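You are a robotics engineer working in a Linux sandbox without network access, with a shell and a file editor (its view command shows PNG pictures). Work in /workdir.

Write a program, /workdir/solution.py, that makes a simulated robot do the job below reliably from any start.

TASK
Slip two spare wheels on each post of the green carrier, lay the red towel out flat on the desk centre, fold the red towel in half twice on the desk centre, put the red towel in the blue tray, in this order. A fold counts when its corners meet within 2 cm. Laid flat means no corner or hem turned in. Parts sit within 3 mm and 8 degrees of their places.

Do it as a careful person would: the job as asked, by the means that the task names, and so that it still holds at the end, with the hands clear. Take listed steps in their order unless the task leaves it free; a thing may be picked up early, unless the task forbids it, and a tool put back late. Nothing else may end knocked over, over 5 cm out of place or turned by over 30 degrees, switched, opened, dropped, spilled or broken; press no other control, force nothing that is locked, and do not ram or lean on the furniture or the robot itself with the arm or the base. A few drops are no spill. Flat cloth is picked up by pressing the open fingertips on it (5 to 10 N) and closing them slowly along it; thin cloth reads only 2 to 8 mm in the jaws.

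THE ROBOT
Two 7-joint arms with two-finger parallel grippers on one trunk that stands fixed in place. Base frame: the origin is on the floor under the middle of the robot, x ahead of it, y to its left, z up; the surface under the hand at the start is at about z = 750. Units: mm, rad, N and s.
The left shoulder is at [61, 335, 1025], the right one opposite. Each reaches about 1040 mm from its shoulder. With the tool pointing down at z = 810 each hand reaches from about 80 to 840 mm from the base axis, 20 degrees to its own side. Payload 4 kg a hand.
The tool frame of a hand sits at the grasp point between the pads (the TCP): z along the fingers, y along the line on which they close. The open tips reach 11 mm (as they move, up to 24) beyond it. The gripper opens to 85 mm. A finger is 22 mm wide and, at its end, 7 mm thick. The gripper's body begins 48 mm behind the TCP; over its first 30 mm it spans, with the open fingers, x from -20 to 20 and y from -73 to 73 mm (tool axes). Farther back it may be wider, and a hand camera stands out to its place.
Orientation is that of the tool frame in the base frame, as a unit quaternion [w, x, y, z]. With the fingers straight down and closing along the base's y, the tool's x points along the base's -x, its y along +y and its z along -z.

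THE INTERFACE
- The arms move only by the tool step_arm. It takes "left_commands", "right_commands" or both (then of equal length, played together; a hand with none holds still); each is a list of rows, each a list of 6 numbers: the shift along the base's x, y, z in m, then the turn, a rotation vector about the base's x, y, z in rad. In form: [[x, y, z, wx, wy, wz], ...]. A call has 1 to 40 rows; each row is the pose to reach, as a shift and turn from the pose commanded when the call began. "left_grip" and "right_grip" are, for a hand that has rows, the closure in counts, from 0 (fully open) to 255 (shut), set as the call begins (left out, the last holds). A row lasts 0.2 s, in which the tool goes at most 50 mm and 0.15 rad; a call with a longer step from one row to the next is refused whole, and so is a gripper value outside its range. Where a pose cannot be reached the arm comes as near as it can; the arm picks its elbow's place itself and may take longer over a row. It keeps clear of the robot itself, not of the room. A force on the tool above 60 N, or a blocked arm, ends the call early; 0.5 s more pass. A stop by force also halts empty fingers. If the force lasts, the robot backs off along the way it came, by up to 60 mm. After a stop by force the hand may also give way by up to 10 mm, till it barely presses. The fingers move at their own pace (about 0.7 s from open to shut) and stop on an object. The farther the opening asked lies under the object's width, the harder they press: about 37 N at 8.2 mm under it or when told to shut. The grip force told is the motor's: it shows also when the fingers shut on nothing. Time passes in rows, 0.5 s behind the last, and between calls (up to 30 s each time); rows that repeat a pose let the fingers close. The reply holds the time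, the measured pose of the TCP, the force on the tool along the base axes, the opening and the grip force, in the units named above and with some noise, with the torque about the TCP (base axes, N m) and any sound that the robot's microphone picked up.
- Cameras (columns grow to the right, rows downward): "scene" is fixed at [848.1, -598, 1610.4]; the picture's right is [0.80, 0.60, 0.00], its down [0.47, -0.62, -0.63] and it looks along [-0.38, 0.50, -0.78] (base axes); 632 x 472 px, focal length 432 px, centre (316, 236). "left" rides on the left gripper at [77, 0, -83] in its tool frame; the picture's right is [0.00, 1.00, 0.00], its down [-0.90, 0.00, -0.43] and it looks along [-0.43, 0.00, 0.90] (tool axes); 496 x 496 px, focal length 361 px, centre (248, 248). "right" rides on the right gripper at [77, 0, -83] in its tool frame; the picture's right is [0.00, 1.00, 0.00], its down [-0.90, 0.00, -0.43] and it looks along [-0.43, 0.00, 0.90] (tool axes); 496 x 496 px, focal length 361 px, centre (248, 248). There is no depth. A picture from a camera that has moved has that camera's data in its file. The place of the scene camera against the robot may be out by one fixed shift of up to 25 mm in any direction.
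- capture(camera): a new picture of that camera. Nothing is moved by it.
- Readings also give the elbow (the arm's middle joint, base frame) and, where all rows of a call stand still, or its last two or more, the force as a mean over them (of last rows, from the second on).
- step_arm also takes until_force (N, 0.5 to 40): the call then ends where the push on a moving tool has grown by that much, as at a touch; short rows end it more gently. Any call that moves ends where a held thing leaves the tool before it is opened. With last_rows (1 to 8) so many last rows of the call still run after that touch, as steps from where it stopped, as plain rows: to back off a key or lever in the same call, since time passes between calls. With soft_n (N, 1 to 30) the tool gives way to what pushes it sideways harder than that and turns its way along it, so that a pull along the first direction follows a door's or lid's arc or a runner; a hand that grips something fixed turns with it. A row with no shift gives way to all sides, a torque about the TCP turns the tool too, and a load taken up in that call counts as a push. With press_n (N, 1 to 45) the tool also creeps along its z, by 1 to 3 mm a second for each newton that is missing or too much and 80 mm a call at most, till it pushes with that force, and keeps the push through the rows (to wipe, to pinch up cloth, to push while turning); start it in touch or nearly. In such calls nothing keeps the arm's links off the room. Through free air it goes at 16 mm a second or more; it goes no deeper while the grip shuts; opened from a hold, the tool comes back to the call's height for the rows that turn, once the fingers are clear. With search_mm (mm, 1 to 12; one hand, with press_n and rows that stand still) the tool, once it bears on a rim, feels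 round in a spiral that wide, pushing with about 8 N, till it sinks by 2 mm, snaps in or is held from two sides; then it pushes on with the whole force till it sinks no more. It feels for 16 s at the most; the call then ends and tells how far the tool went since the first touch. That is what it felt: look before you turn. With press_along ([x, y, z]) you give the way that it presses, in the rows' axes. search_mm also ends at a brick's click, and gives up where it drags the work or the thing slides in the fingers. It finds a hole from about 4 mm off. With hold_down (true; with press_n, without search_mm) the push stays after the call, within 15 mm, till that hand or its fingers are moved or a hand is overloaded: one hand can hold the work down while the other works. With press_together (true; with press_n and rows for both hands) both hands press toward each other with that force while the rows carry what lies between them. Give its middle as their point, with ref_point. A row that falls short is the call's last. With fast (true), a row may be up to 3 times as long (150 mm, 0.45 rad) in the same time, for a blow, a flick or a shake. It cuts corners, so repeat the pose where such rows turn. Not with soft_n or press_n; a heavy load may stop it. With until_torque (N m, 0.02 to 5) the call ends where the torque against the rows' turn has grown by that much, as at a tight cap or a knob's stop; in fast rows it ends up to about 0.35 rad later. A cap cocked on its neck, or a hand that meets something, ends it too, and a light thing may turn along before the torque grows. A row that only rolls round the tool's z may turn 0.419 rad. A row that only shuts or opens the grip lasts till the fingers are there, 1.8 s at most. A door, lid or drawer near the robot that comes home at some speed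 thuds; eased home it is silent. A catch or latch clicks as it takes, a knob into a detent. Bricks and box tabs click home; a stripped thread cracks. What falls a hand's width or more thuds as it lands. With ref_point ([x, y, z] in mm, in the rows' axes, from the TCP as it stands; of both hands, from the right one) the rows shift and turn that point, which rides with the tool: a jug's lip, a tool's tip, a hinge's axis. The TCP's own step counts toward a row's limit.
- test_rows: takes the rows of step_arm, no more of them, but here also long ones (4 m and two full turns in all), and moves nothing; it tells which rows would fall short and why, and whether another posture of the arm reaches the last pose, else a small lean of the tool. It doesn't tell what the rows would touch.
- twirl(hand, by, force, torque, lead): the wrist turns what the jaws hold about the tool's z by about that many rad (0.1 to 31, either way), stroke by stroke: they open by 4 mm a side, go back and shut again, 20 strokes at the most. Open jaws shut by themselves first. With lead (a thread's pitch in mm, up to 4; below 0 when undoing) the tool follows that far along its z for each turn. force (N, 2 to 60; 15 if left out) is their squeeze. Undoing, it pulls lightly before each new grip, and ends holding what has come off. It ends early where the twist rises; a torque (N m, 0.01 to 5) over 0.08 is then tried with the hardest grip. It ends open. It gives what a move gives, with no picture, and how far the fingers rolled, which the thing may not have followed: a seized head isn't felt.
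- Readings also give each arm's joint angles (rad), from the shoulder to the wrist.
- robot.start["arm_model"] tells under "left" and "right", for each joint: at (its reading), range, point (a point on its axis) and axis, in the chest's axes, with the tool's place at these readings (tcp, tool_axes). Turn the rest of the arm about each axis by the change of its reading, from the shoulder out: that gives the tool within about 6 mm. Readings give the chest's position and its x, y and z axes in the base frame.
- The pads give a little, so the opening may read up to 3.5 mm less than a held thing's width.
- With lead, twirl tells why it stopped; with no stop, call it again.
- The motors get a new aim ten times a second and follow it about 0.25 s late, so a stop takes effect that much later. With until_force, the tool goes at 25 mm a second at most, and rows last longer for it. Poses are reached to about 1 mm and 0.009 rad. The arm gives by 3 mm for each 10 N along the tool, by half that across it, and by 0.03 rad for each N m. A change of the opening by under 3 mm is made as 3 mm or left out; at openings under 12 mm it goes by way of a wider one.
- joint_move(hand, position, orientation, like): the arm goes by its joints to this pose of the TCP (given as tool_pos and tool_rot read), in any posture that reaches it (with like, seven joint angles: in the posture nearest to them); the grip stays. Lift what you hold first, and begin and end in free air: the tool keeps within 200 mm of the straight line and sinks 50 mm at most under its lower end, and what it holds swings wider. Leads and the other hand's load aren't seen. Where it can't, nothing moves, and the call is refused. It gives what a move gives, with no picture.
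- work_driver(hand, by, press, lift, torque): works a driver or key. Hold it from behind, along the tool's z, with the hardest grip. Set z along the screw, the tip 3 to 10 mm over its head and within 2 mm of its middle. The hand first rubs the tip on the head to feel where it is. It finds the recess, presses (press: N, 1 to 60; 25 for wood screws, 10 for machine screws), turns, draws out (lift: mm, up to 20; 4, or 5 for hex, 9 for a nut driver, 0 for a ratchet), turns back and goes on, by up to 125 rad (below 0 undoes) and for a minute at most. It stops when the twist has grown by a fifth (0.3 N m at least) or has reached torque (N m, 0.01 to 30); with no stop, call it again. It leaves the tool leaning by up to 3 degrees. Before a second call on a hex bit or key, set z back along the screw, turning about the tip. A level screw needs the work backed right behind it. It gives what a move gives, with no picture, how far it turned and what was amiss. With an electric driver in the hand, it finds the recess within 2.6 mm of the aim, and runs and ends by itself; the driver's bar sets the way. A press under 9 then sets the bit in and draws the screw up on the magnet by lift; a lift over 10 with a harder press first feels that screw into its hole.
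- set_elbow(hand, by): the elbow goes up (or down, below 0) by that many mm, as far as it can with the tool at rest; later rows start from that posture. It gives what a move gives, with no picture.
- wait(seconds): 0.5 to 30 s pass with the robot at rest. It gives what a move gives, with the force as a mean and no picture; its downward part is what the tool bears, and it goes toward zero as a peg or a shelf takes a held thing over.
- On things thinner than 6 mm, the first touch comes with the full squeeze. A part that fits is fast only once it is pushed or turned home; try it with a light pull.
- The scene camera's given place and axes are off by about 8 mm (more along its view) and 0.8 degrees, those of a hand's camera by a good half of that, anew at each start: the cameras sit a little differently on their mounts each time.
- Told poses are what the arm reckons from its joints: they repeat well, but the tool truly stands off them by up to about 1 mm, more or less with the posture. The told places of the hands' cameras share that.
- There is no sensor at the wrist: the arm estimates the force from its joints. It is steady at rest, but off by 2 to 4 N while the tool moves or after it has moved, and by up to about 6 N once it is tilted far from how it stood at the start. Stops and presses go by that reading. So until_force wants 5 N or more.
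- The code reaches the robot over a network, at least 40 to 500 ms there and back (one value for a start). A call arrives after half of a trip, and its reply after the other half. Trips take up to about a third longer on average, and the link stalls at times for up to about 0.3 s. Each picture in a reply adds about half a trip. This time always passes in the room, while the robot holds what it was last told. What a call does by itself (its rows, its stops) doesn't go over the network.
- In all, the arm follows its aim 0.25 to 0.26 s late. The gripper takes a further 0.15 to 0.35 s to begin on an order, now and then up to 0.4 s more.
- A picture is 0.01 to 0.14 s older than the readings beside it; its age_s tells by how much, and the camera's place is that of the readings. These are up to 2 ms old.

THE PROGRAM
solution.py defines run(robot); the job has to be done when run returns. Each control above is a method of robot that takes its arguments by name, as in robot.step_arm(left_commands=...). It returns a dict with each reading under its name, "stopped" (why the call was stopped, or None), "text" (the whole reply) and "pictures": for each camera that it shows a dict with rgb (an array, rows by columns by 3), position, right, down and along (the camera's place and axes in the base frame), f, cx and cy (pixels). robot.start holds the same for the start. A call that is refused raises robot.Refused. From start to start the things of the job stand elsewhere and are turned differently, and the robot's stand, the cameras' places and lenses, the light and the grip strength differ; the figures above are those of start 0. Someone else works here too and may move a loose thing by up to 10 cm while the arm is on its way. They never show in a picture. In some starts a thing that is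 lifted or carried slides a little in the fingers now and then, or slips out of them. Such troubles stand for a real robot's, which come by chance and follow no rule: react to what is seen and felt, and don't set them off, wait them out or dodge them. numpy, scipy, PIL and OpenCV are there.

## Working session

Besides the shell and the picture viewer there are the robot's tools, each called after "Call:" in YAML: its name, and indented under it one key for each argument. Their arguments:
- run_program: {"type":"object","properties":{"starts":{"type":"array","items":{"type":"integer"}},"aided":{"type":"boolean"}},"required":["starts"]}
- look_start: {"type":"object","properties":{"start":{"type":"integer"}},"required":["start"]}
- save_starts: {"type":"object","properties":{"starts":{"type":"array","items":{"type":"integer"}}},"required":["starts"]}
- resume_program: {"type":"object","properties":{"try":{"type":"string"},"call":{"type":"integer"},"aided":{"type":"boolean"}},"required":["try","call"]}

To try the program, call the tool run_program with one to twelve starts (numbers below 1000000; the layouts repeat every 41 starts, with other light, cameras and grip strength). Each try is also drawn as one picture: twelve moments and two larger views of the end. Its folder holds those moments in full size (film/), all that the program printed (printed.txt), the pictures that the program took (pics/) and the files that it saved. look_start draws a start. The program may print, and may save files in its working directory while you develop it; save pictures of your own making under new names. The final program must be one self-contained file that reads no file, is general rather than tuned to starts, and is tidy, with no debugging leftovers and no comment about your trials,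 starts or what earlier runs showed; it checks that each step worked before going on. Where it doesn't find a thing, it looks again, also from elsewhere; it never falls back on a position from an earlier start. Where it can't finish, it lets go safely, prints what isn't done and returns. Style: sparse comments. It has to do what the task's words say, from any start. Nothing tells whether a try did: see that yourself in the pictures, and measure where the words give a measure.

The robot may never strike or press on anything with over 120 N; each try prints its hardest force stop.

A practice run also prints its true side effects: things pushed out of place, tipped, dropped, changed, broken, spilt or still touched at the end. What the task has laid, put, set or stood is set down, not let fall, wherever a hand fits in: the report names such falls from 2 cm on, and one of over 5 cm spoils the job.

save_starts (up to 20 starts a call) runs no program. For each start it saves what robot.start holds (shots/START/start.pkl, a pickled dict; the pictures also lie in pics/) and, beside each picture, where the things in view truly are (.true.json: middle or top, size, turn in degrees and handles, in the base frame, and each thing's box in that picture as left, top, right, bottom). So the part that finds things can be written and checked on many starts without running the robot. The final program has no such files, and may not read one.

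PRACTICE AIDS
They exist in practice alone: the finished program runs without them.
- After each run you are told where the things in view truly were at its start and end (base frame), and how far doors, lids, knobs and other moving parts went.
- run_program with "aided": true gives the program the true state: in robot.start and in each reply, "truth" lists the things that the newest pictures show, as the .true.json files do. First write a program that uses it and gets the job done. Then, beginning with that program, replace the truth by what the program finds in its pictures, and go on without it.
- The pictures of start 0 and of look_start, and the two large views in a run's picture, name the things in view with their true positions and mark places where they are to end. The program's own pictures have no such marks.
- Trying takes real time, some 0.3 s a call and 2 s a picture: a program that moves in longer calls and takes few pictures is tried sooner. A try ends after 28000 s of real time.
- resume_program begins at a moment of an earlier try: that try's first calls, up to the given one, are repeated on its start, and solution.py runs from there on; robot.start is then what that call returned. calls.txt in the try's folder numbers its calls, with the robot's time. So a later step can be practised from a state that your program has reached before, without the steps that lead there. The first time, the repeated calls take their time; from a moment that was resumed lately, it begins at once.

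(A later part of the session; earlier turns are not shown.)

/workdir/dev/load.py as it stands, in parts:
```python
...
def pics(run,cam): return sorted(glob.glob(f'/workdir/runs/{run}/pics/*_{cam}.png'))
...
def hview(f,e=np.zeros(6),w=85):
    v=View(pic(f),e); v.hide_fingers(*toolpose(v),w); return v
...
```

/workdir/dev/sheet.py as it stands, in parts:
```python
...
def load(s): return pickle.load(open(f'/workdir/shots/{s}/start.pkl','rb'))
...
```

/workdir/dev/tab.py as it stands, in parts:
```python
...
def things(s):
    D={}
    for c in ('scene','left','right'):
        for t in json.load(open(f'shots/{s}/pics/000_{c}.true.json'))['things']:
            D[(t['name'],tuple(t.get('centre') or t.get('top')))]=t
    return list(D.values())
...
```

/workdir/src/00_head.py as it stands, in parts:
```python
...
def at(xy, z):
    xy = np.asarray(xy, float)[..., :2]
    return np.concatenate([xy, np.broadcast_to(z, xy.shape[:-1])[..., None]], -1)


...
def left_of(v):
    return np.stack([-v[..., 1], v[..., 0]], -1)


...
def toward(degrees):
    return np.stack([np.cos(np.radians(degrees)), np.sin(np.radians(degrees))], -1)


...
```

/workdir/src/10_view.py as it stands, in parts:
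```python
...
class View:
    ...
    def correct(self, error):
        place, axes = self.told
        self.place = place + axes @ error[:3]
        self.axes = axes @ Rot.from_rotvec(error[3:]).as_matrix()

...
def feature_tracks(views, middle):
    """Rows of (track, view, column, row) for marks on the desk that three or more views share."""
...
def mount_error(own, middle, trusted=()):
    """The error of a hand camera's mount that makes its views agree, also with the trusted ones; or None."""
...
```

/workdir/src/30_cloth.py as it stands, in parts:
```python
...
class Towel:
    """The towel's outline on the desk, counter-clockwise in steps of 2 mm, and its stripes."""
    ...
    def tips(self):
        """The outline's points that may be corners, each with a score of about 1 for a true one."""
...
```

View /workdir/v/a.png

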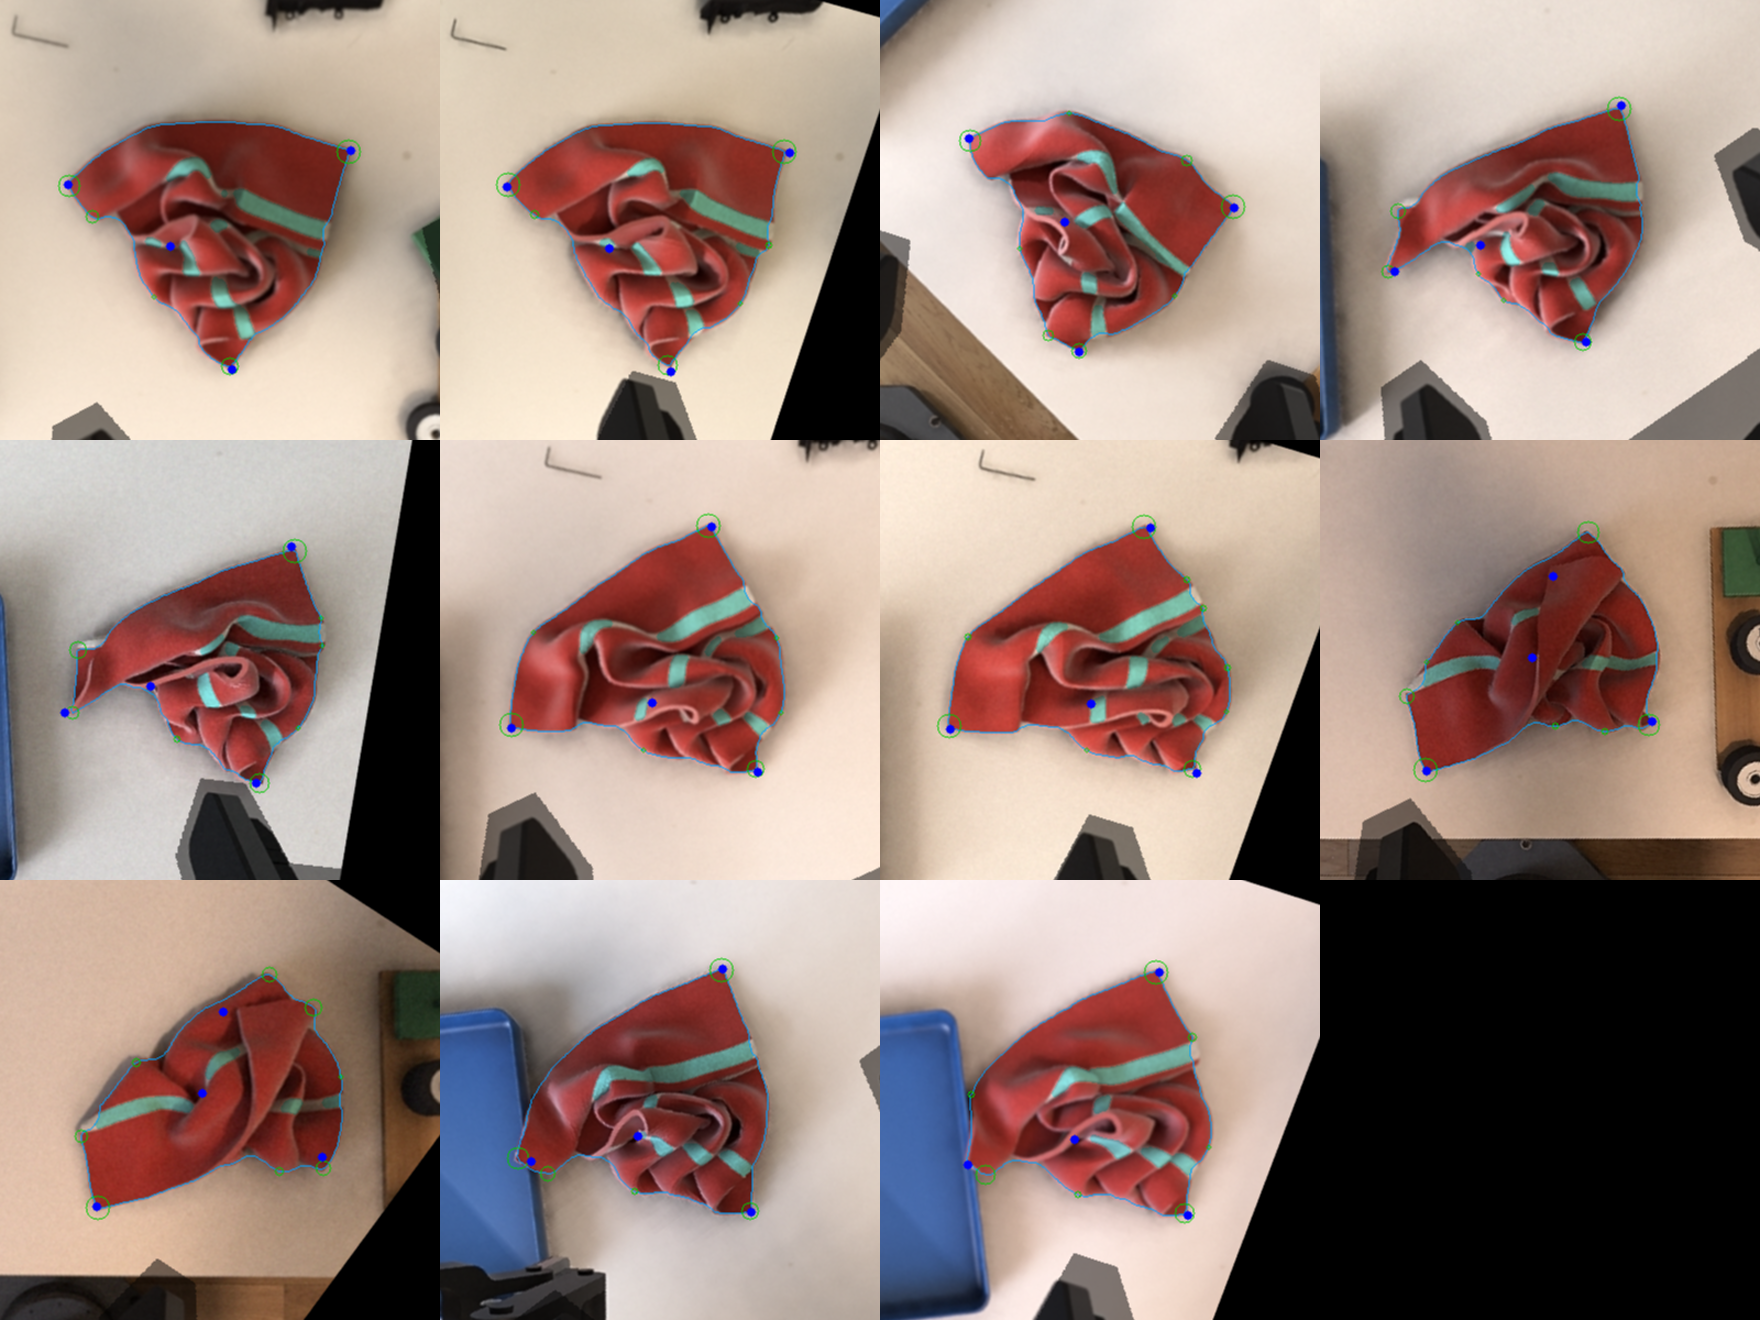

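```bash
cd /workdir && for f in e2 e3 e4 e5 e7 e8 e9 e10 e12; do echo "--- $f"; cat dev/$f.py; done; cat dev/tab.py
```

```text
--- e2
def run(robot):
    b=B(robot)
    b.jm('left',[480,200,1050],down()); b.jm('right',[480,-250,1050],down())
    C=b.towel()
    e=unit((C[3]-C[2])[:2]); n=np.array([-e[1],e[0]])
    pr=C[2][:2]+e*22+n*15; pl=C[3][:2]-e*22+n*15
    yaw=np.degrees(np.arctan2(e[1],e[0]))+90
    pinch(b,{'left':(pl,down(yaw,0)),'right':(pr,down(yaw,10))})
    b.cap('left'); b.cap('right')
    b.by({h:[0,0,100] for h in LR})
    b.towel()
    b.move({'left':([600,80,1100],down(180,20)),'right':([600,-160,1100],down(180,20))},step=30)
    b.towel(); b.cap('left'); b.cap('right')
    for k in range(3):
        b.move({'left':([600,90+10*k,1100],None),'right':([600,-170-10*k,1100],None)},hold=2)
        b.towel()
--- e3
def run(robot):
    b=B(robot)
    def both(x,z,t): return {'left':([x,77,z],down(180,t)),'right':([x,-157,z],down(180,t))}
    b.move(both(560,1140,35))
    b.move(both(390,1130,25)); b.towel()
    b.move(both(390,900,25)); b.towel()
    b.move(both(500,820,25),step=25); b.towel()
    b.move(both(700,800,25),step=25); b.towel()
    b.move(both(818,780,30),step=25); b.towel()
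    b.grip({'left':40,'right':40}); b.towel()
    b.by({h:[0,0,60] for h in LR})
    b.move({'left':([450,330,1050],down()),'right':([600,-40,1100],down(180,25))},grip={'left':85,'right':85}); b.towel(); b.cap('right')
    b.move({'right':([560,-40,1200],down(180,25))}); b.cap('right')
--- e4
def run(robot):
    b=B(robot)
    C=b.towel('right')
    S={'left':C[0],'right':C[1]}; sg={'left':1,'right':-1}
    R={'left':down(270),'right':down(90)}
    b.move({'left':([450,200,950],R['left']),'right':([450,-200,950],R['right'])})
    P={h:S[h][:2]+[14,-sg[h]*16] for h in LR}
    pinch(b,{h:(P[h],R[h]) for h in LR},w=36,high=40)
    b.towel('left'); b.cap('right')
    Q={h:np.array([360,-33+sg[h]*124]) for h in LR}
    b.path({h:[(v3(P[h],800),None),(v3(Q[h],810),None),(v3(Q[h]+[80,0],900),None),(v3(Q[h]+[250,0],880),None)] for h in LR},step=30)
    C=b.towel('left'); b.cap('right')
    T={'left':C[3],'right':C[2]}
    E={h:T[h][:2]+[-20,-sg[h]*14] for h in LR}
    b.path({h:[(v3(E[h]-[30,0],820),None),(v3(E[h],788),None)] for h in LR},step=25); b.towel('left'); b.cap('right')
    b.grip({'left':24,'right':24}); b.towel('left')
    b.by({h:[0,0,60] for h in LR})
    C=overhead(b,520)
    # second fold, left to right
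    x1=(C[0][0]+C[3][0])/2; y1=(C[0][1]+C[3][1])/2; x2=(C[1][0]+C[2][0])/2; y2=(C[1][1]+C[2][1])/2
    R={'left':down(180,30),'right':down(180,5)}
    P={'left':np.array([x1-170,y1-12+5]),'right':np.array([x1-16,y1-12])}
    E={'left':np.array([x2-170,y2+20]),'right':np.array([x2-16,y2+20])}
    pinch(b,{h:(P[h],R[h]) for h in LR},w=44,high=60)
    b.towel('left'); b.cap('right'); b.cap('scene')
    A={h:arc(P[h],E[h],R[h],R[h],h,H=90,z1=775) for h in LR}
    b.path({h:A[h][:10] for h in LR},step=30); b.towel('left'); b.cap('right'); b.cap('scene')
    b.path({h:A[h][10:] for h in LR},step=30); b.towel('right'); b.cap('scene')
    b.grip({'left':30,'right':30})
    b.by({h:[0,0,60] for h in LR})
    C=overhead(b,520)
--- e5
def run(robot):
    b=B(robot)
    C=b.towel('right')
    x1=(C[0][0]+C[3][0])/2; y1=(C[0][1]+C[3][1])/2; x2=(C[1][0]+C[2][0])/2; y2=(C[1][1]+C[2][1])/2
    R={'left':down(180,38,-12),'right':down(180,15,-12)}
    print([R[h].apply(Z) for h in LR])
    if R['left'].apply(Z)[1]>0: R={'left':down(180,38,12),'right':down(180,15,12)}
    P={'left':np.array([x1-160,y1-16]),'right':np.array([x1-16,y1-16])}
    pinch2(b,{h:(P[h],R[h]) for h in LR},w=44,high=60)
    b.towel('left'); b.cap('right')
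    R1={'left':down(180,38),'right':down(180,10)}
    E={'left':np.array([x2-160,y2+25]),'right':np.array([x2-16,y2+25])}
    A={h:arc(P[h],E[h],R[h],R1[h],h,H=90,z1=772) for h in LR}
    b.path({h:A[h][:10] for h in LR},step=30); C=b.towel('left'); b.cap('right')
    y2=(C[1][1]+C[2][1])/2
    E={'left':np.array([x2-160,y2+20]),'right':np.array([x2-16,y2+20])}
    A={h:arc(P[h],E[h],R[h],R1[h],h,H=90,z1=772) for h in LR}
    b.path({h:A[h][10:] for h in LR},step=30); b.towel('right'); b.cap('left')
    b.grip({'left':30,'right':30})
    b.by({h:[0,0,60] for h in LR})
    C=overhead(b,520)
--- e7
def edgepinch(b,h,p,R0,out,w,force,steps,thick=6.,pics=True,z=750):
    "out: unit xy vector pointing out of the cloth"
    ax=np.cross(v3(out,0),-Z)
    def pose(s):
        th=np.arcsin(thick/(s+7)); return Rot.from_rotvec(ax*th)*R0
    R=pose(w); print('z',R.apply(Z))
    def tcp(p,R,zz): return v3(p,zz)-R.apply(Z)*tip(w)+Z*(11*abs(R.apply([1,0,0])[2])+(w/2+7)*abs(R.apply([0,1,0])[2]))
    b.move({h:(tcp(p,R,z+40),R)},grip={h:w},hold=2)
    b.move({h:(tcp(p,R,z+5),R)},hold=2)
    o=b.move({h:(None,None)},press_n=force,hold=5,press_along=[0,0,-1]); print(o[h+'_moment'])
    b.cap(h)
    for s in steps:
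        o=b.move({h:(None,pose(max(s,13)))},press_n=force,hold=2,press_along=[0,0,-1],grip={h:s}); print(o[h+'_moment'])
        if pics: b.cap(h)
def run(robot):
    b=B(robot)
    C=b.towel('right')
    x1=(C[0][0]+C[3][0])/2; y1=(C[0][1]+C[3][1])/2; x2=(C[1][0]+C[2][0])/2; y2=(C[1][1]+C[2][1])/2
    b.move({'right':([600,0,950],down(180,10))})
    edgepinch(b,'right',[x2-14,y2+16],down(180,0),[0,-1],38,7,[30,22,15,0])
    b.by({'right':[0,0,25]}); b.towel('right')
    b.grip({'right':40}); b.by({'right':[0,0,60]})
    b.move({'left':([600,200,950],down(180,10)),'right':([550,-250,950],down(180,10))})
    C=b.towel('left');x1=(C[0][0]+C[3][0])/2; y1=(C[0][1]+C[3][1])/2
    edgepinch(b,'left',[x1-8,y1-16],down(180,25),[0,1],38,7,[30,22,15,0])
    b.by({'left':[0,0,25]}); b.towel('left')
--- e8
def run(robot):
    b=B(robot)
    C=b.towel('right')
    x1=(C[0][0]+C[3][0])/2; y1=(C[0][1]+C[3][1])/2; x2=(C[1][0]+C[2][0])/2; y2=(C[1][1]+C[2][1])/2
    R={'left':down(180,38),'right':down(180,15)}
    x=(x1+x2)/2; y=(y1+y2)/2
    P={'left':np.array([x-155,y]),'right':np.array([x-12,y])}
    pinch3(b,{h:(P[h],R[h]) for h in LR},w=44,high=50)
    b.towel('left'); b.cap('right')
    def at(dy,z): return {h:(v3(P[h]+[0,dy],750+z)-24*R[h].apply(Z),R[h]) for h in LR}
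    def go(*w,**k): b.path({h:[at(*q)[h] for q in w] for h in LR},**k)
    go((0,150),(-80,150),step=25); b.towel('left'); b.cap('right')
    go((-70,128),(-30,108),(20,70),step=15); b.towel('left'); b.cap('right')
    go((60,35),(85,22),step=15,hold=2); b.towel('left'); b.cap('right')
    b.grip({'left':35,'right':35}); b.towel('right'); b.cap('left')
    b.by({h:[0,10,60] for h in LR})
    C=overhead(b,520)
--- e9
def run(robot):
    b=B(robot)
    C=b.towel('right')
    C=C[np.argsort(C[:,0])]; N=C[:2,:2].mean(0); F=C[2:,:2].mean(0)
    R={'left':down(180,10),'right':down(180,32)}
    P={'left':N+[12,0],'right':F-[12,0]}
    b.move({'left':([400,200,950],R['left']),'right':([700,-100,950],R['right'])})
    pinch3(b,{h:(P[h],R[h]) for h in LR},w=44,high=50)
    b.towel('left'); b.cap('right')
    def at(dy,z): return {h:(v3(P[h]+[0,dy],750+z)-24*R[h].apply(Z),R[h]) for h in LR}
    def go(*w,**k): b.path({h:[at(*q)[h] for q in w] for h in LR},**k)
    go((0,160),(-100,160),step=25); b.towel('left'); b.cap('right')
    go((-90,132),(-50,112),(0,70),(40,35),(70,18),step=15,hold=2); b.towel('left'); b.cap('right')
    b.grip({'left':30,'right':30})
    b.by({h:[0,10,60] for h in LR})
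    C=overhead(b,560)
--- e10
def run(robot):
    b=B(robot)
    C=b.towel('right')
    M=np.array([t for t in b.last['truth'] if t['name']=='red towel'][0]['centre'])[:2].astype(float)
    C=C[np.argsort(C[:,0])]; N=C[:2,:2].mean(0); F=C[2:,:2].mean(0); d=unit(F-N); a=np.degrees(np.arctan2(d[1],d[0]))
    M=M+d*np.dot((N+F)/2-M,d)
    h='right'; R=down(90+a,0)
    b.move({'left':([520,200,930],down(90,55)),h:(v3(M,900),R)})
    pinch3(b,{h:(M,R)},w=44,high=50)
    b.towel('left'); b.cap('right')
    def at(dx,z,l): 
        Q=lean(R,l); return (v3(M+d*dx,750+z)-24*Q.apply(Z),Q)
    def go(*w,**k): b.path({h:[at(*q) for q in w]},**k)
    go((0,120,0),(0,215,15),(130,215,30),step=25); b.towel('left'); b.cap('scene')
    go((120,187,30),(80,165,35),(0,100,45),(-70,40,55),(-110,20,55),step=15,hold=2); b.towel('left'); b.cap('right')
    b.grip({h:25}); b.towel('left')
    b.by({h:[-40,0,30]}); b.by({h:[0,0,60]}); b.towel('left')
    C=overhead(b,520)
--- e12
def eye(h,target,dist,yaw,tilt):
    R=down(yaw,tilt); cam=np.array(target,float)-dist*R.apply([-.43,0,.903])
    return cam-R.apply([77,0,-83]),R
def run(robot):
    b=B(robot)
    T=robot.start['truth']
    W=np.mean([t['centre'] for t in T if t['name'] in('white-rimmed spare wheel','green wheel carrier')],0); W[2]=760
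    tw=np.array([t['centre'] for t in T if t['name']=='red towel'][0],float); tw[2]=760
    def az(h,p): return np.degrees(np.arctan2(p[1]-SH[h][1],p[0]-SH[h][0]))
    a=az('right',W)
    b.jm('right',*eye('right',W,420,180+a,25)); b.cap('right')
    for d,y,t in((300,-70,25),(300,70,25),(260,0,50),(260,0,0)):
        b.move({'right':eye('right',W,d,180+a+y,t)},hold=2); b.cap('right')
    for t in T:
        if t['name']=='green wheel carrier': C=np.array(t['centre'],float); cy=t['yaw']
    for t in (25,50,0):
        b.move({'right':eye('right',C,220,180+a,t)},hold=2); b.cap('right')
    b.move({'right':eye('right',tw,480,180+az('right',tw),35)},hold=2); b.cap('right')
    b.move({'right':eye('right',W,420,180+a,25)})
    L=tw+[-20,150,0]
    if L[1]>-200:
        a=az('left',L)
        b.jm('left',*eye('left',L,420,180+a,30)); b.cap('left')
        for d,y,t in((350,-70,25),(350,70,25),(300,0,55),(300,0,10)):
            b.move({'left':eye('left',L,d,180+a+y,t)},hold=2); b.cap('left')
import json,numpy as np,sys
def things(s):
    D={}
    for c in ('scene','left','right'):
        for t in json.load(open(f'shots/{s}/pics/000_{c}.true.json'))['things']:
            D[(t['name'],tuple(t.get('centre') or t.get('top')))]=t
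    return list(D.values())
if __name__=='__main__':
  for s in range(40):
    T=things(s)
    if s==1:
        for t in T:
            if any(k in t['name'] for k in('carrier','spare','tray','desk')): print(t)
    g=lambda n:[t for t in T if t['name']==n]
    o=g('desk centre')[0]; O=np.array(o.get('top') or o.get('centre'))
    c=g('green wheel carrier'); 
    print(s,O.astype(int).tolist(),'C',[(np.array(t['centre']).astype(int).tolist(),{k:v for k,v in t.items() if 'turn' in k or 'tilt' in k or 'yaw' in k}) for t in c],'W',[np.array(t['centre']).astype(int).tolist() for t in g('white-rimmed spare wheel')],'T',[np.array(t['top'][:2]).astype(int).tolist() for t in g('pit tray')])
```

```bash
cd /workdir && cat > dev/t_left.py <<'E'
from load import *
for s in (1,11,13,14,23):
    T=things(s); tw=[t for t in T if t['name']=='red towel'][0]
    e=np.load(f'/workdir/dev/mount{s}.npy')
    vr=hview(pics(f'023_start{s}','right')[9],e)
    L=[hview(f) for f in pics(f'023_start{s}','left')[1:]]
    m=at(np.array(tw['centre'][:2])+[0,60],762)
    C=np.array(tw['own_corners'],float)
    for tr in ([],[vr]):
        print(s,len(L),'tracks',len(set(feature_tracks([*tr,*L],m)[:,0])),end=' ')
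        el=mount_error(L,m,tr)
        print(None if el is None else (el[:3],np.degrees(el[3:])))
    for name,err in (('raw',np.zeros(6)),('cal',el)):
        if err is None: continue
        out=[]
        for v in L:
            v.correct(err); t=Towel(v,m); tr_=Towel(vr,m)
            k=max(tr_.tips(),key=lambda k:k.score)
            out.append(min((q.point-k.point for q in t.tips()),key=np.linalg.norm))
        print('   ',name,np.array(out).round(1).tolist())
E
python dev/t_left.py; nproc; ls runs/025_start1; tail -5 runs/025_start1/calls.txt
```

```text
1 5 tracks 60 (array([ 3.6 , -0.41,  0.29]), array([-0.46, -0.23, -0.21]))
1 5 tracks 41 (array([ 3.48,  2.33, -5.3 ]), array([-0.05, -0.22, -0.17]))
    raw [[1.9, 2.6], [11.5, 33.2], [1.4, 18.5], [2.0, 2.6], [16.9, 50.5]]
    cal [[0.9, -0.5], [11.9, 32.4], [3.4, 11.5], [0.9, -1.4], [16.7, 46.1]]
11 5 tracks 62 (array([-0.46,  1.01, -0.03]), array([-0.06, -0.26,  0.22]))
11 5 tracks 20 (array([ 1.34,  3.2 , -4.92]), array([ 0.29, -0.56, -0.18]))
    raw [[-0.3, -4.5], [-4.0, 5.1], [-68.8, 48.2], [0.8, -3.6], [-8.9, 24.9]]
    cal [[0.9, -3.3], [0.9, 3.1], [-70.9, 45.1], [2.2, -2.4], [-7.5, 24.3]]
13 5 tracks 46 (array([ 3.01, -1.21, -0.64]), array([-0.03,  0.04,  1.08]))
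13 5 tracks 32 (array([ 3.31, -0.23, -1.3 ]), array([ 0.11, -0.03,  0.45]))
    raw [[-0.1, 3.3], [3.9, 0.4], [-3.0, 1.0], [0.8, 2.8], [-26.3, -13.1]]
    cal [[-1.0, -2.4], [-0.2, -3.7], [-1.4, -3.1], [-0.1, -3.6], [-14.2, 25.8]]
14 5 tracks 40 (array([-2.46, -1.02,  0.19]), array([-0.  , -0.07, -3.09]))
14 5 tracks 6 None
    raw [[-2.5, -2.6], [-2.1, 1.5], [2.2, -2.8], [-1.5, -2.7], [-2.0, -2.0]]
23 5 tracks 66 (array([ 4.76, -3.37,  1.67]), array([-0.13,  0.04,  1.23]))
23 5 tracks 21 None
    raw [[1.5, 1.8], [7.6, -1.0], [-2.0, -1.6], [-1.1, 1.9], [-32.2, -17.1]]
2
calls.txt
film
film.png
pics
printed.txt
solution.py
130 218.8 s step_arm
131 220.8 s step_arm
132 223.0 s step_arm
133 224.9 s step_arm
134 225.3 s capture
```

```bash
cd /workdir && cat > dev/t_lane.py <<'E'
from load import *
for s in range(40):
    T=things(s); g=lambda n:[t for t in T if t['name']==n]
    if s in(1,): 
        for t in T: print({k:v for k,v in t.items() if k not in('box',)})
    O=np.array(g('desk centre')[0]['top'][:2],float); a=-45 if O[1]<-300 else 0
    U,V=toward(a),toward(a+90); uv=lambda p:np.array([(np.array(p[:2])-O)@U,(np.array(p[:2])-O)@V])
    tr=g('pit tray')[0]; c=g('green wheel carrier')
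    d=toward(tr['yaw']+90); tc=[uv(np.array(tr['top'][:2])+i*135*d+j*105*left_of(d)) for i in(-1,1) for j in(-1,1)]
    tw=g('red towel')[0]
    print(s,O,'tray',uv(tr['top']).round(),'minv %.0f'%min(p[1] for p in tc),'carrier',[(uv(t['centre']).round(),t['yaw']) for t in c],'board',[uv(t.get('centre') or t.get('top')).round() for t in T if 'board' in t['name']],'towel',np.array([uv(p) for p in tw['own_corners']]).round().astype(int).tolist())
E
python dev/t_lane.py; sed -n 100,226p src/20_parts.py
```

```text
0 [565. -40.] tray [-72. 378.] minv 268 carrier [(array([  11., -407.]), -88.0)] board [array([ -59., -325.])] towel [[-36, 53], [-112, -60], [60, -12], [-49, 162]]
{'name': 'green wheel carrier', 'centre': [729.0, -234.0, 787.0], 'size': [144.0, 60.0, 66.0], 'yaw': -57.0, 'tilt': 4, 'foot_top_z': [749.0, 824.0]}
{'name': 'white-rimmed spare wheel', 'centre': [540.0, -177.0, 767.0], 'size': [50.0, 50.0, 24.0], 'yaw': 138.0, 'tilt': 13, 'foot_top_z': [747.0, 786.0]}
{'name': 'white-rimmed spare wheel', 'centre': [537.0, -307.0, 768.0], 'size': [50.0, 50.0, 24.0], 'yaw': -90.0, 'tilt': 0, 'foot_top_z': [756.0, 780.0]}
{'name': 'white-rimmed spare wheel', 'centre': [618.0, -205.0, 768.0], 'size': [50.0, 50.0, 24.0], 'yaw': 104.0, 'tilt': 0, 'foot_top_z': [756.0, 780.0]}
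{'name': 'white-rimmed spare wheel', 'centre': [615.0, -307.0, 768.0], 'size': [50.0, 50.0, 24.0], 'yaw': -90.0, 'tilt': 0, 'foot_top_z': [756.0, 780.0]}
{'name': 'red towel', 'centre': [711.0, 15.0, 768.0], 'corners': [[818.0, 13.0, 753.0], [761.0, 152.0, 753.0], [593.0, 3.0, 758.0], [792.0, -105.0, 753.0]], 'top_z': 818.0, 'own_corners': [[705.0, 59.0, 753.0], [593.0, 3.0, 758.0], [792.0, -105.0, 753.0], [761.0, 152.0, 753.0]], 'lies_open': 0.33}
{'name': 'desk centre', 'top': [665.0, 60.0, 750.0], 'size': [470.0, 390.0], 'yaw': -90.0}
{'name': 'pit tray', 'top': [604.0, 414.0, 754.0], 'size': [194.0, 254.0], 'yaw': -87.0}
{'name': 'small plywood board', 'centre': [615.0, -265.0, 753.0], 'size': [160.0, 220.0, 6.0], 'yaw': -90.0, 'tilt': 0, 'foot_top_z': [750.0, 756.0]}
{'name': 'hub carrier', 'centre': [768.0, -364.0, 766.0], 'size': [20.0, 46.0, 33.0], 'yaw': -70.0, 'tilt': 0, 'foot_top_z': [750.0, 783.0]}
{'name': 'blue tray', 'centre': [604.0, 414.0, 765.0], 'size': [200.0, 260.0, 30.0], 'yaw': -87.0, 'tilt': 0, 'foot_top_z': [750.0, 780.0]}
{'name': 'hub carrier', 'centre': [767.0, -411.0, 766.0], 'size': [20.0, 46.0, 33.0], 'yaw': -120.0, 'tilt': 0, 'foot_top_z': [750.0, 783.0]}
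1 [665.  60.] tray [-61. 354.] minv 242 carrier [(array([  64., -294.]), -57.0)] board [array([ -50., -325.])] towel [[40, -1], [-72, -57], [127, -165], [96, 92]]
2 [665. -40.] tray [-70. 356.] minv 249 carrier [(array([  14., -284.]), -80.0)] board [array([ -60., -297.])] towel [[-39, 112], [-136, 26], [77, -24], [-35, 206]]
3 [615. -90.] tray [-65. 362.] minv 252 carrier [(array([  18., -346.]), -86.0)] board [array([ -57., -351.])] towel [[-59, 57], [-162, -7], [55, -69], [-17, 170]]
4 [615. -40.] tray [-68. 384.] minv 279 carrier [(array([  20., -326.]), -89.0)] board [array([ -55., -328.])] towel [[-35, 77], [-124, -6], [87, -28], [-13, 189]]
5 [ 513. -499.] tray [-63. 339.] minv 234 carrier [(array([  25., -325.]), -135.0)] board [array([ -51., -325.])] towel [[-74, 11], [-148, -82], [44, -89], [-82, 126]]
6 [565.  60.] tray [-59. 331.] minv 224 carrier [(array([  42., -286.]), -83.0)] board [array([ -33., -295.])] towel [[-51, 40], [-117, -67], [108, -42], [-55, 163]]
7 [665.  10.] tray [-63. 333.] minv 223 carrier [(array([  25., -325.]), -90.0)] board [array([ -50., -325.])] towel [[-70, 42], [-130, -86], [63, -107], [-38, 126]]
8 [615. -40.] tray [-72. 289.] minv 182 carrier [(array([  25., -325.]), -90.0)] board [array([ -50., -325.])] towel [[-29, 99], [-102, 4], [112, 11], [-43, 200]]
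9 [615. -40.] tray [-64. 321.] minv 205 carrier [(array([  25., -325.]), -90.0)] board [array([ -50., -325.])] towel [[-1, 99], [-72, -12], [134, 76], [-95, 177]]
10 [715.  60.] tray [-73. 361.] minv 254 carrier [(array([  15., -343.]), -98.0)] board [array([ -59., -333.])] towel [[-16, 60], [-94, -51], [81, -6], [-60, 110]]
11 [715.  60.] tray [-65. 339.] minv 227 carrier [(array([  54., -274.]), 79.0)] board [array([ -50., -325.])] towel [[-16, 109], [-104, 13], [111, -19], [-40, 187]]
12 [615.  60.] tray [-61. 363.] minv 249 carrier [(array([  48., -270.]), -113.0)] board [array([ -56., -322.])] towel [[-16, 62], [-122, 3], [68, -100], [47, 156]]
13 [715. -40.] tray [-68. 343.] minv 236 carrier [(array([  54., -257.]), 112.0)] board [array([ -31., -297.])] towel [[18, 46], [-45, -50], [178, -8], [-5, 174]]
14 [565. -40.] tray [-70. 345.] minv 233 carrier [(array([  44., -295.]), -88.0)] board [array([ -31., -297.])] towel [[-41, -52], [-99, -161], [33, -71], [-144, 44]]
15 [615. 110.] tray [-69. 327.] minv 217 carrier [(array([  60., -355.]), -176.0)] board [array([ -50., -325.])] towel [[35, 19], [-44, -82], [145, -104], [37, 124]]
16 [715. 110.] tray [-65. 312.] minv 200 carrier [(array([  37., -280.]), -80.0)] board [array([ -37., -292.])] towel [[-36, 69], [-116, -24], [102, -55], [41, 208]]
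17 [715.  60.] tray [-62. 260.] minv 153 carrier [(array([  23., -324.]), -89.0)] board [] towel [[-3, -3], [-78, -99], [121, -46], [-19, 114]]
18 [665. 110.] tray [-65. 325.] minv 211 carrier [(array([  48., -295.]), -111.0)] board [array([ -50., -325.])] towel [[49, 9], [-45, -81], [180, -110], [30, 96]]
19 [665.  10.] tray [-55. 311.] minv 204 carrier [(array([  59., -294.]), -63.0)] board [array([ -50., -325.])] towel [[49, 14], [-61, -42], [122, -134], [70, 118]]
20 [565. -40.] tray [-59. 333.] minv 223 carrier [(array([  25., -325.]), -90.0)] board [array([ -50., -325.])] towel [[-18, -33], [-106, -128], [76, -109], [-66, 20]]
21 [615. -40.] tray [-60. 318.] minv 199 carrier [(array([  39., -257.]), -102.0)] board [array([ -47., -292.])] towel [[37, 22], [-23, -87], [194, -46], [6, 135]]
22 [615.  60.] tray [-53. 286.] minv 179 carrier [(array([  12., -290.]), -79.0)] board [array([ -61., -303.])] towel [[-49, 55], [-146, -19], [65, -67], [-52, 153]]
23 [565. -40.] tray [-63. 287.] minv 166 carrier [(array([  66., -309.]), 45.0)] board [array([ -50., -325.])] towel [[-32, 98], [-101, -5], [120, 21], [-55, 195]]
    """The middle of the plate's upper face, its turn, and the wheels on each post."""

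    def __init__(self, top, turn, load=(0, 0)):
        self.top, self.turn, self.load = np.array(top, float), turn, tuple(load)
        self.along, self.across, self.axis = turn.as_matrix().T

    def on_post(self, post, height):
        return self.top + self.along * POST_OUT * (2 * post - 1) + self.axis * height

    def upper_wheel(self, post):
        return Wheel(self.on_post(post, self.load[post] * WHEEL_HIGH + LIP), self.axis)

    def corners(self):
        return self.top + self.turn.apply(np.array(list(itertools.product((-.5, .5), (-.5, .5), (0, -1)))) * PLATE)

    def moved(self, x):
        return Carrier(self.top + x[:3], Rot.from_rotvec(x[3:] / 50) * self.turn, self.load)

    def plate_pixels(self, view, green, span):
        corners = view.project(self.corners())
        ring = cv2.convexHull(corners.astype(np.float32), returnPoints=False)[:, 0]
        edges = []
        for i, j in zip(ring, np.roll(ring, -1)):
            if i // 2 != j // 2:
                guess = corners[i] + np.linspace(.05, .95, 24)[:, None] * (corners[j] - corners[i])
                outward = np.tile(-left_of(unit(corners[j] - corners[i])), (len(guess), 1))
                found = find_edges(green[1], guess, outward, max(2., view.size_of(span, self.top)))[0]
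                good = view.inside(found) & (sample(green[0], found - 3 * outward) > .08) & (sample(green[0], found + 3 * outward) < .03)
                for post in np.flatnonzero(self.load):
                    wheel = self.upper_wheel(post)
                    for rim in (wheel.top, wheel.middle, self.on_post(post, 0)):
                        good &= norm(found - view.project(rim)) > view.size_of(TYRE + 2, rim)
                edges += [(i, j, *p) for p in found[good]]
        return np.array(edges).reshape(-1, 4)

    def plate_misses(self, view, edges):
        corners = view.project(self.corners())
        a, b = corners[edges[:, 0].astype(int)], corners[edges[:, 1].astype(int)]
        return cross2(unit(b - a), edges[:, 2:] - a)

    def tip_circle(self, view, post):
        ball = self.on_post(post, BALL)
        middle = view.project(ball)
        return middle, view.size_of(POST, ball), toward(heading(middle - view.project(self.on_post(post, 0))) + np.linspace(-105, 105, 21))

    def tip_pixels(self, view, green, post, span):
        middle, radius, outward = self.tip_circle(view, post)
        found = find_edges(-green[1], middle + radius * outward, outward, max(1.5, radius * min(span, 2) / POST))[0]
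        return found[view.inside(found) & (sample(green[0], found + 3 * outward) > .08)]

    def tip_misses(self, view, post, pixels):
        middle, radius, _ = self.tip_circle(view, post)
        return norm(pixels - middle) - radius

    def tip_contrast(self, view, green, post):
        middle, radius, outward = self.tip_circle(view, post)
        return (sample(green[0], middle + 1.35 * radius * outward) - sample(green[0], middle + .65 * radius * outward)).mean()

    def leaned(self, views, greens):
        """This carrier with the lean that puts the tips of its bare posts where the views show them."""
        leans = [Carrier(self.top, Rot.from_rotvec([a, b, 0]) * swing(self.axis, UP) * self.turn, self.load)
                 for a in np.arange(-.16, .17, .02) for b in np.arange(-.16, .17, .02)]
        return max(leans, key=lambda c: sum(c.tip_contrast(v, g, p) for v, g in zip(views, greens) for p in (0, 1) if not c.load[p]))

    def evidence(self, views, greens, span, posts):
        """Functions that tell, in pixels, how far a carrier is from the edges seen near this one's."""
        terms = []
        for view, green in zip(views, greens):
            terms.append(partial(Carrier.plate_misses, view=view, edges=self.plate_pixels(view, green, span)))
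            for post in posts:
                if self.load[post]:
                    terms.append(partial(Carrier.wheel_misses, view=view, post=post, pixels=self.upper_wheel(post).rim_pixels(view, span)))
                else:
                    terms.append(partial(Carrier.tip_misses, view=view, post=post, pixels=self.tip_pixels(view, green, post, span)))
        return terms

    def wheel_misses(self, view, post, pixels):
        return .6 * self.upper_wheel(post).rim_misses(view, pixels)

    def refined(self, views):
        """The carrier near this one that the views show, or None."""
        carrier, greens = self, [greenness(v) for v in views]
        for span, posts in ((9., ()), (4., ()), (5., (0, 1)), (2.5, (0, 1)), (1.2, (0, 1))):
            if span == 5. and not all(self.load):
                carrier = carrier.leaned(views, greens)
            terms, stiff = carrier.evidence(views, greens, span, posts), np.array([0, 0, 1, 5, 5, 0]) * (not posts) + .1
            fit = least_squares(lambda x: np.concatenate([t(carrier.moved(x)) for t in terms] + [x * stiff]),
                                np.zeros(6), loss='soft_l1', f_scale=span / 3)
            carrier = carrier.moved(fit.x)
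        hits = np.array([(abs(t(carrier)) < 1.2).sum() for t in terms]).reshape(-1, 3).sum(0)
        return carrier if hits[0] > 20 and hits[1:].min() > 10 and abs(carrier.top[2] - DESK - 12) < 9 else None

    def counted(self, view):
        """This carrier with as many wheels on each post as the view shows."""
        spotted, load = spot_wheels(view, DESK + 50), []
        for post in (0, 1):
            guesses = [w for w in spotted if norm((w.top - self.on_post(post, 36))[:2]) < 20]
            guesses += [Wheel(self.on_post(post, n * WHEEL_HIGH + LIP), self.axis) for n in (1, 2)]
            wheel = next((w for guess in guesses for w in [guess.refined([view])] if w), None)
            load.append(int(np.clip(round((wheel.top - self.top) @ self.axis / WHEEL_HIGH), 1, 2)) if wheel else 0)
        return Carrier(self.top, self.turn, load)

    def stands(self, view):
        """False if the view shows that the plate is no longer here."""
        edges = self.plate_pixels(view, greenness(view), 5.)
        misses = abs(self.plate_misses(view, edges)) / view.size_of(1, self.top)
        LOG('stands', len(misses), np.percentile(misses, [50, 75]) if len(misses) else None)
        return len(misses) > 8 and np.percentile(misses, 75) < 2


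def spot_carrier(view, like=None):
    """Rough place of the green plate, which wheels may partly hide."""
    mask = cv2.morphologyEx((greenness(view)[0] > .08).astype(np.uint8), cv2.MORPH_OPEN, np.ones((2, 2)))
    patches = [view.on_level(outline[:, 0], DESK + 11)[:, :2].astype(np.float32)
               for outline in cv2.findContours(mask, cv2.RETR_EXTERNAL, cv2.CHAIN_APPROX_NONE)[0] if len(outline) > 20]
    groups = [np.concatenate([p for p in patches if norm(p.mean(0) - q.mean(0)) < 140]) for q in patches]
    best = 30, None
    for points in patches + groups:
        middle, (a, b), angle = cv2.minAreaRect(points)
        miss, angle = abs(max(a, b) - PLATE[0]) + abs(min(a, b) - PLATE[1]), angle + 90 * (a < b)
        if like and toward(angle) @ like.along[:2] < 0:
            angle += 180
        if miss < best[0]:
            best = miss, Carrier(at(middle, DESK + 14), Rot.from_euler('z', angle, degrees=True))
    return best[1]

Traceback (most recent call last):
  File "/workdir/dev/t_lane.py", line 6, in <module>
    O=np.array(g('desk centre')[0]['top'][:2],float); a=-45 if O[1]<-300 else 0
               ~~~~~~~~~~~~~~~~^^^
IndexError: list index out of range
```

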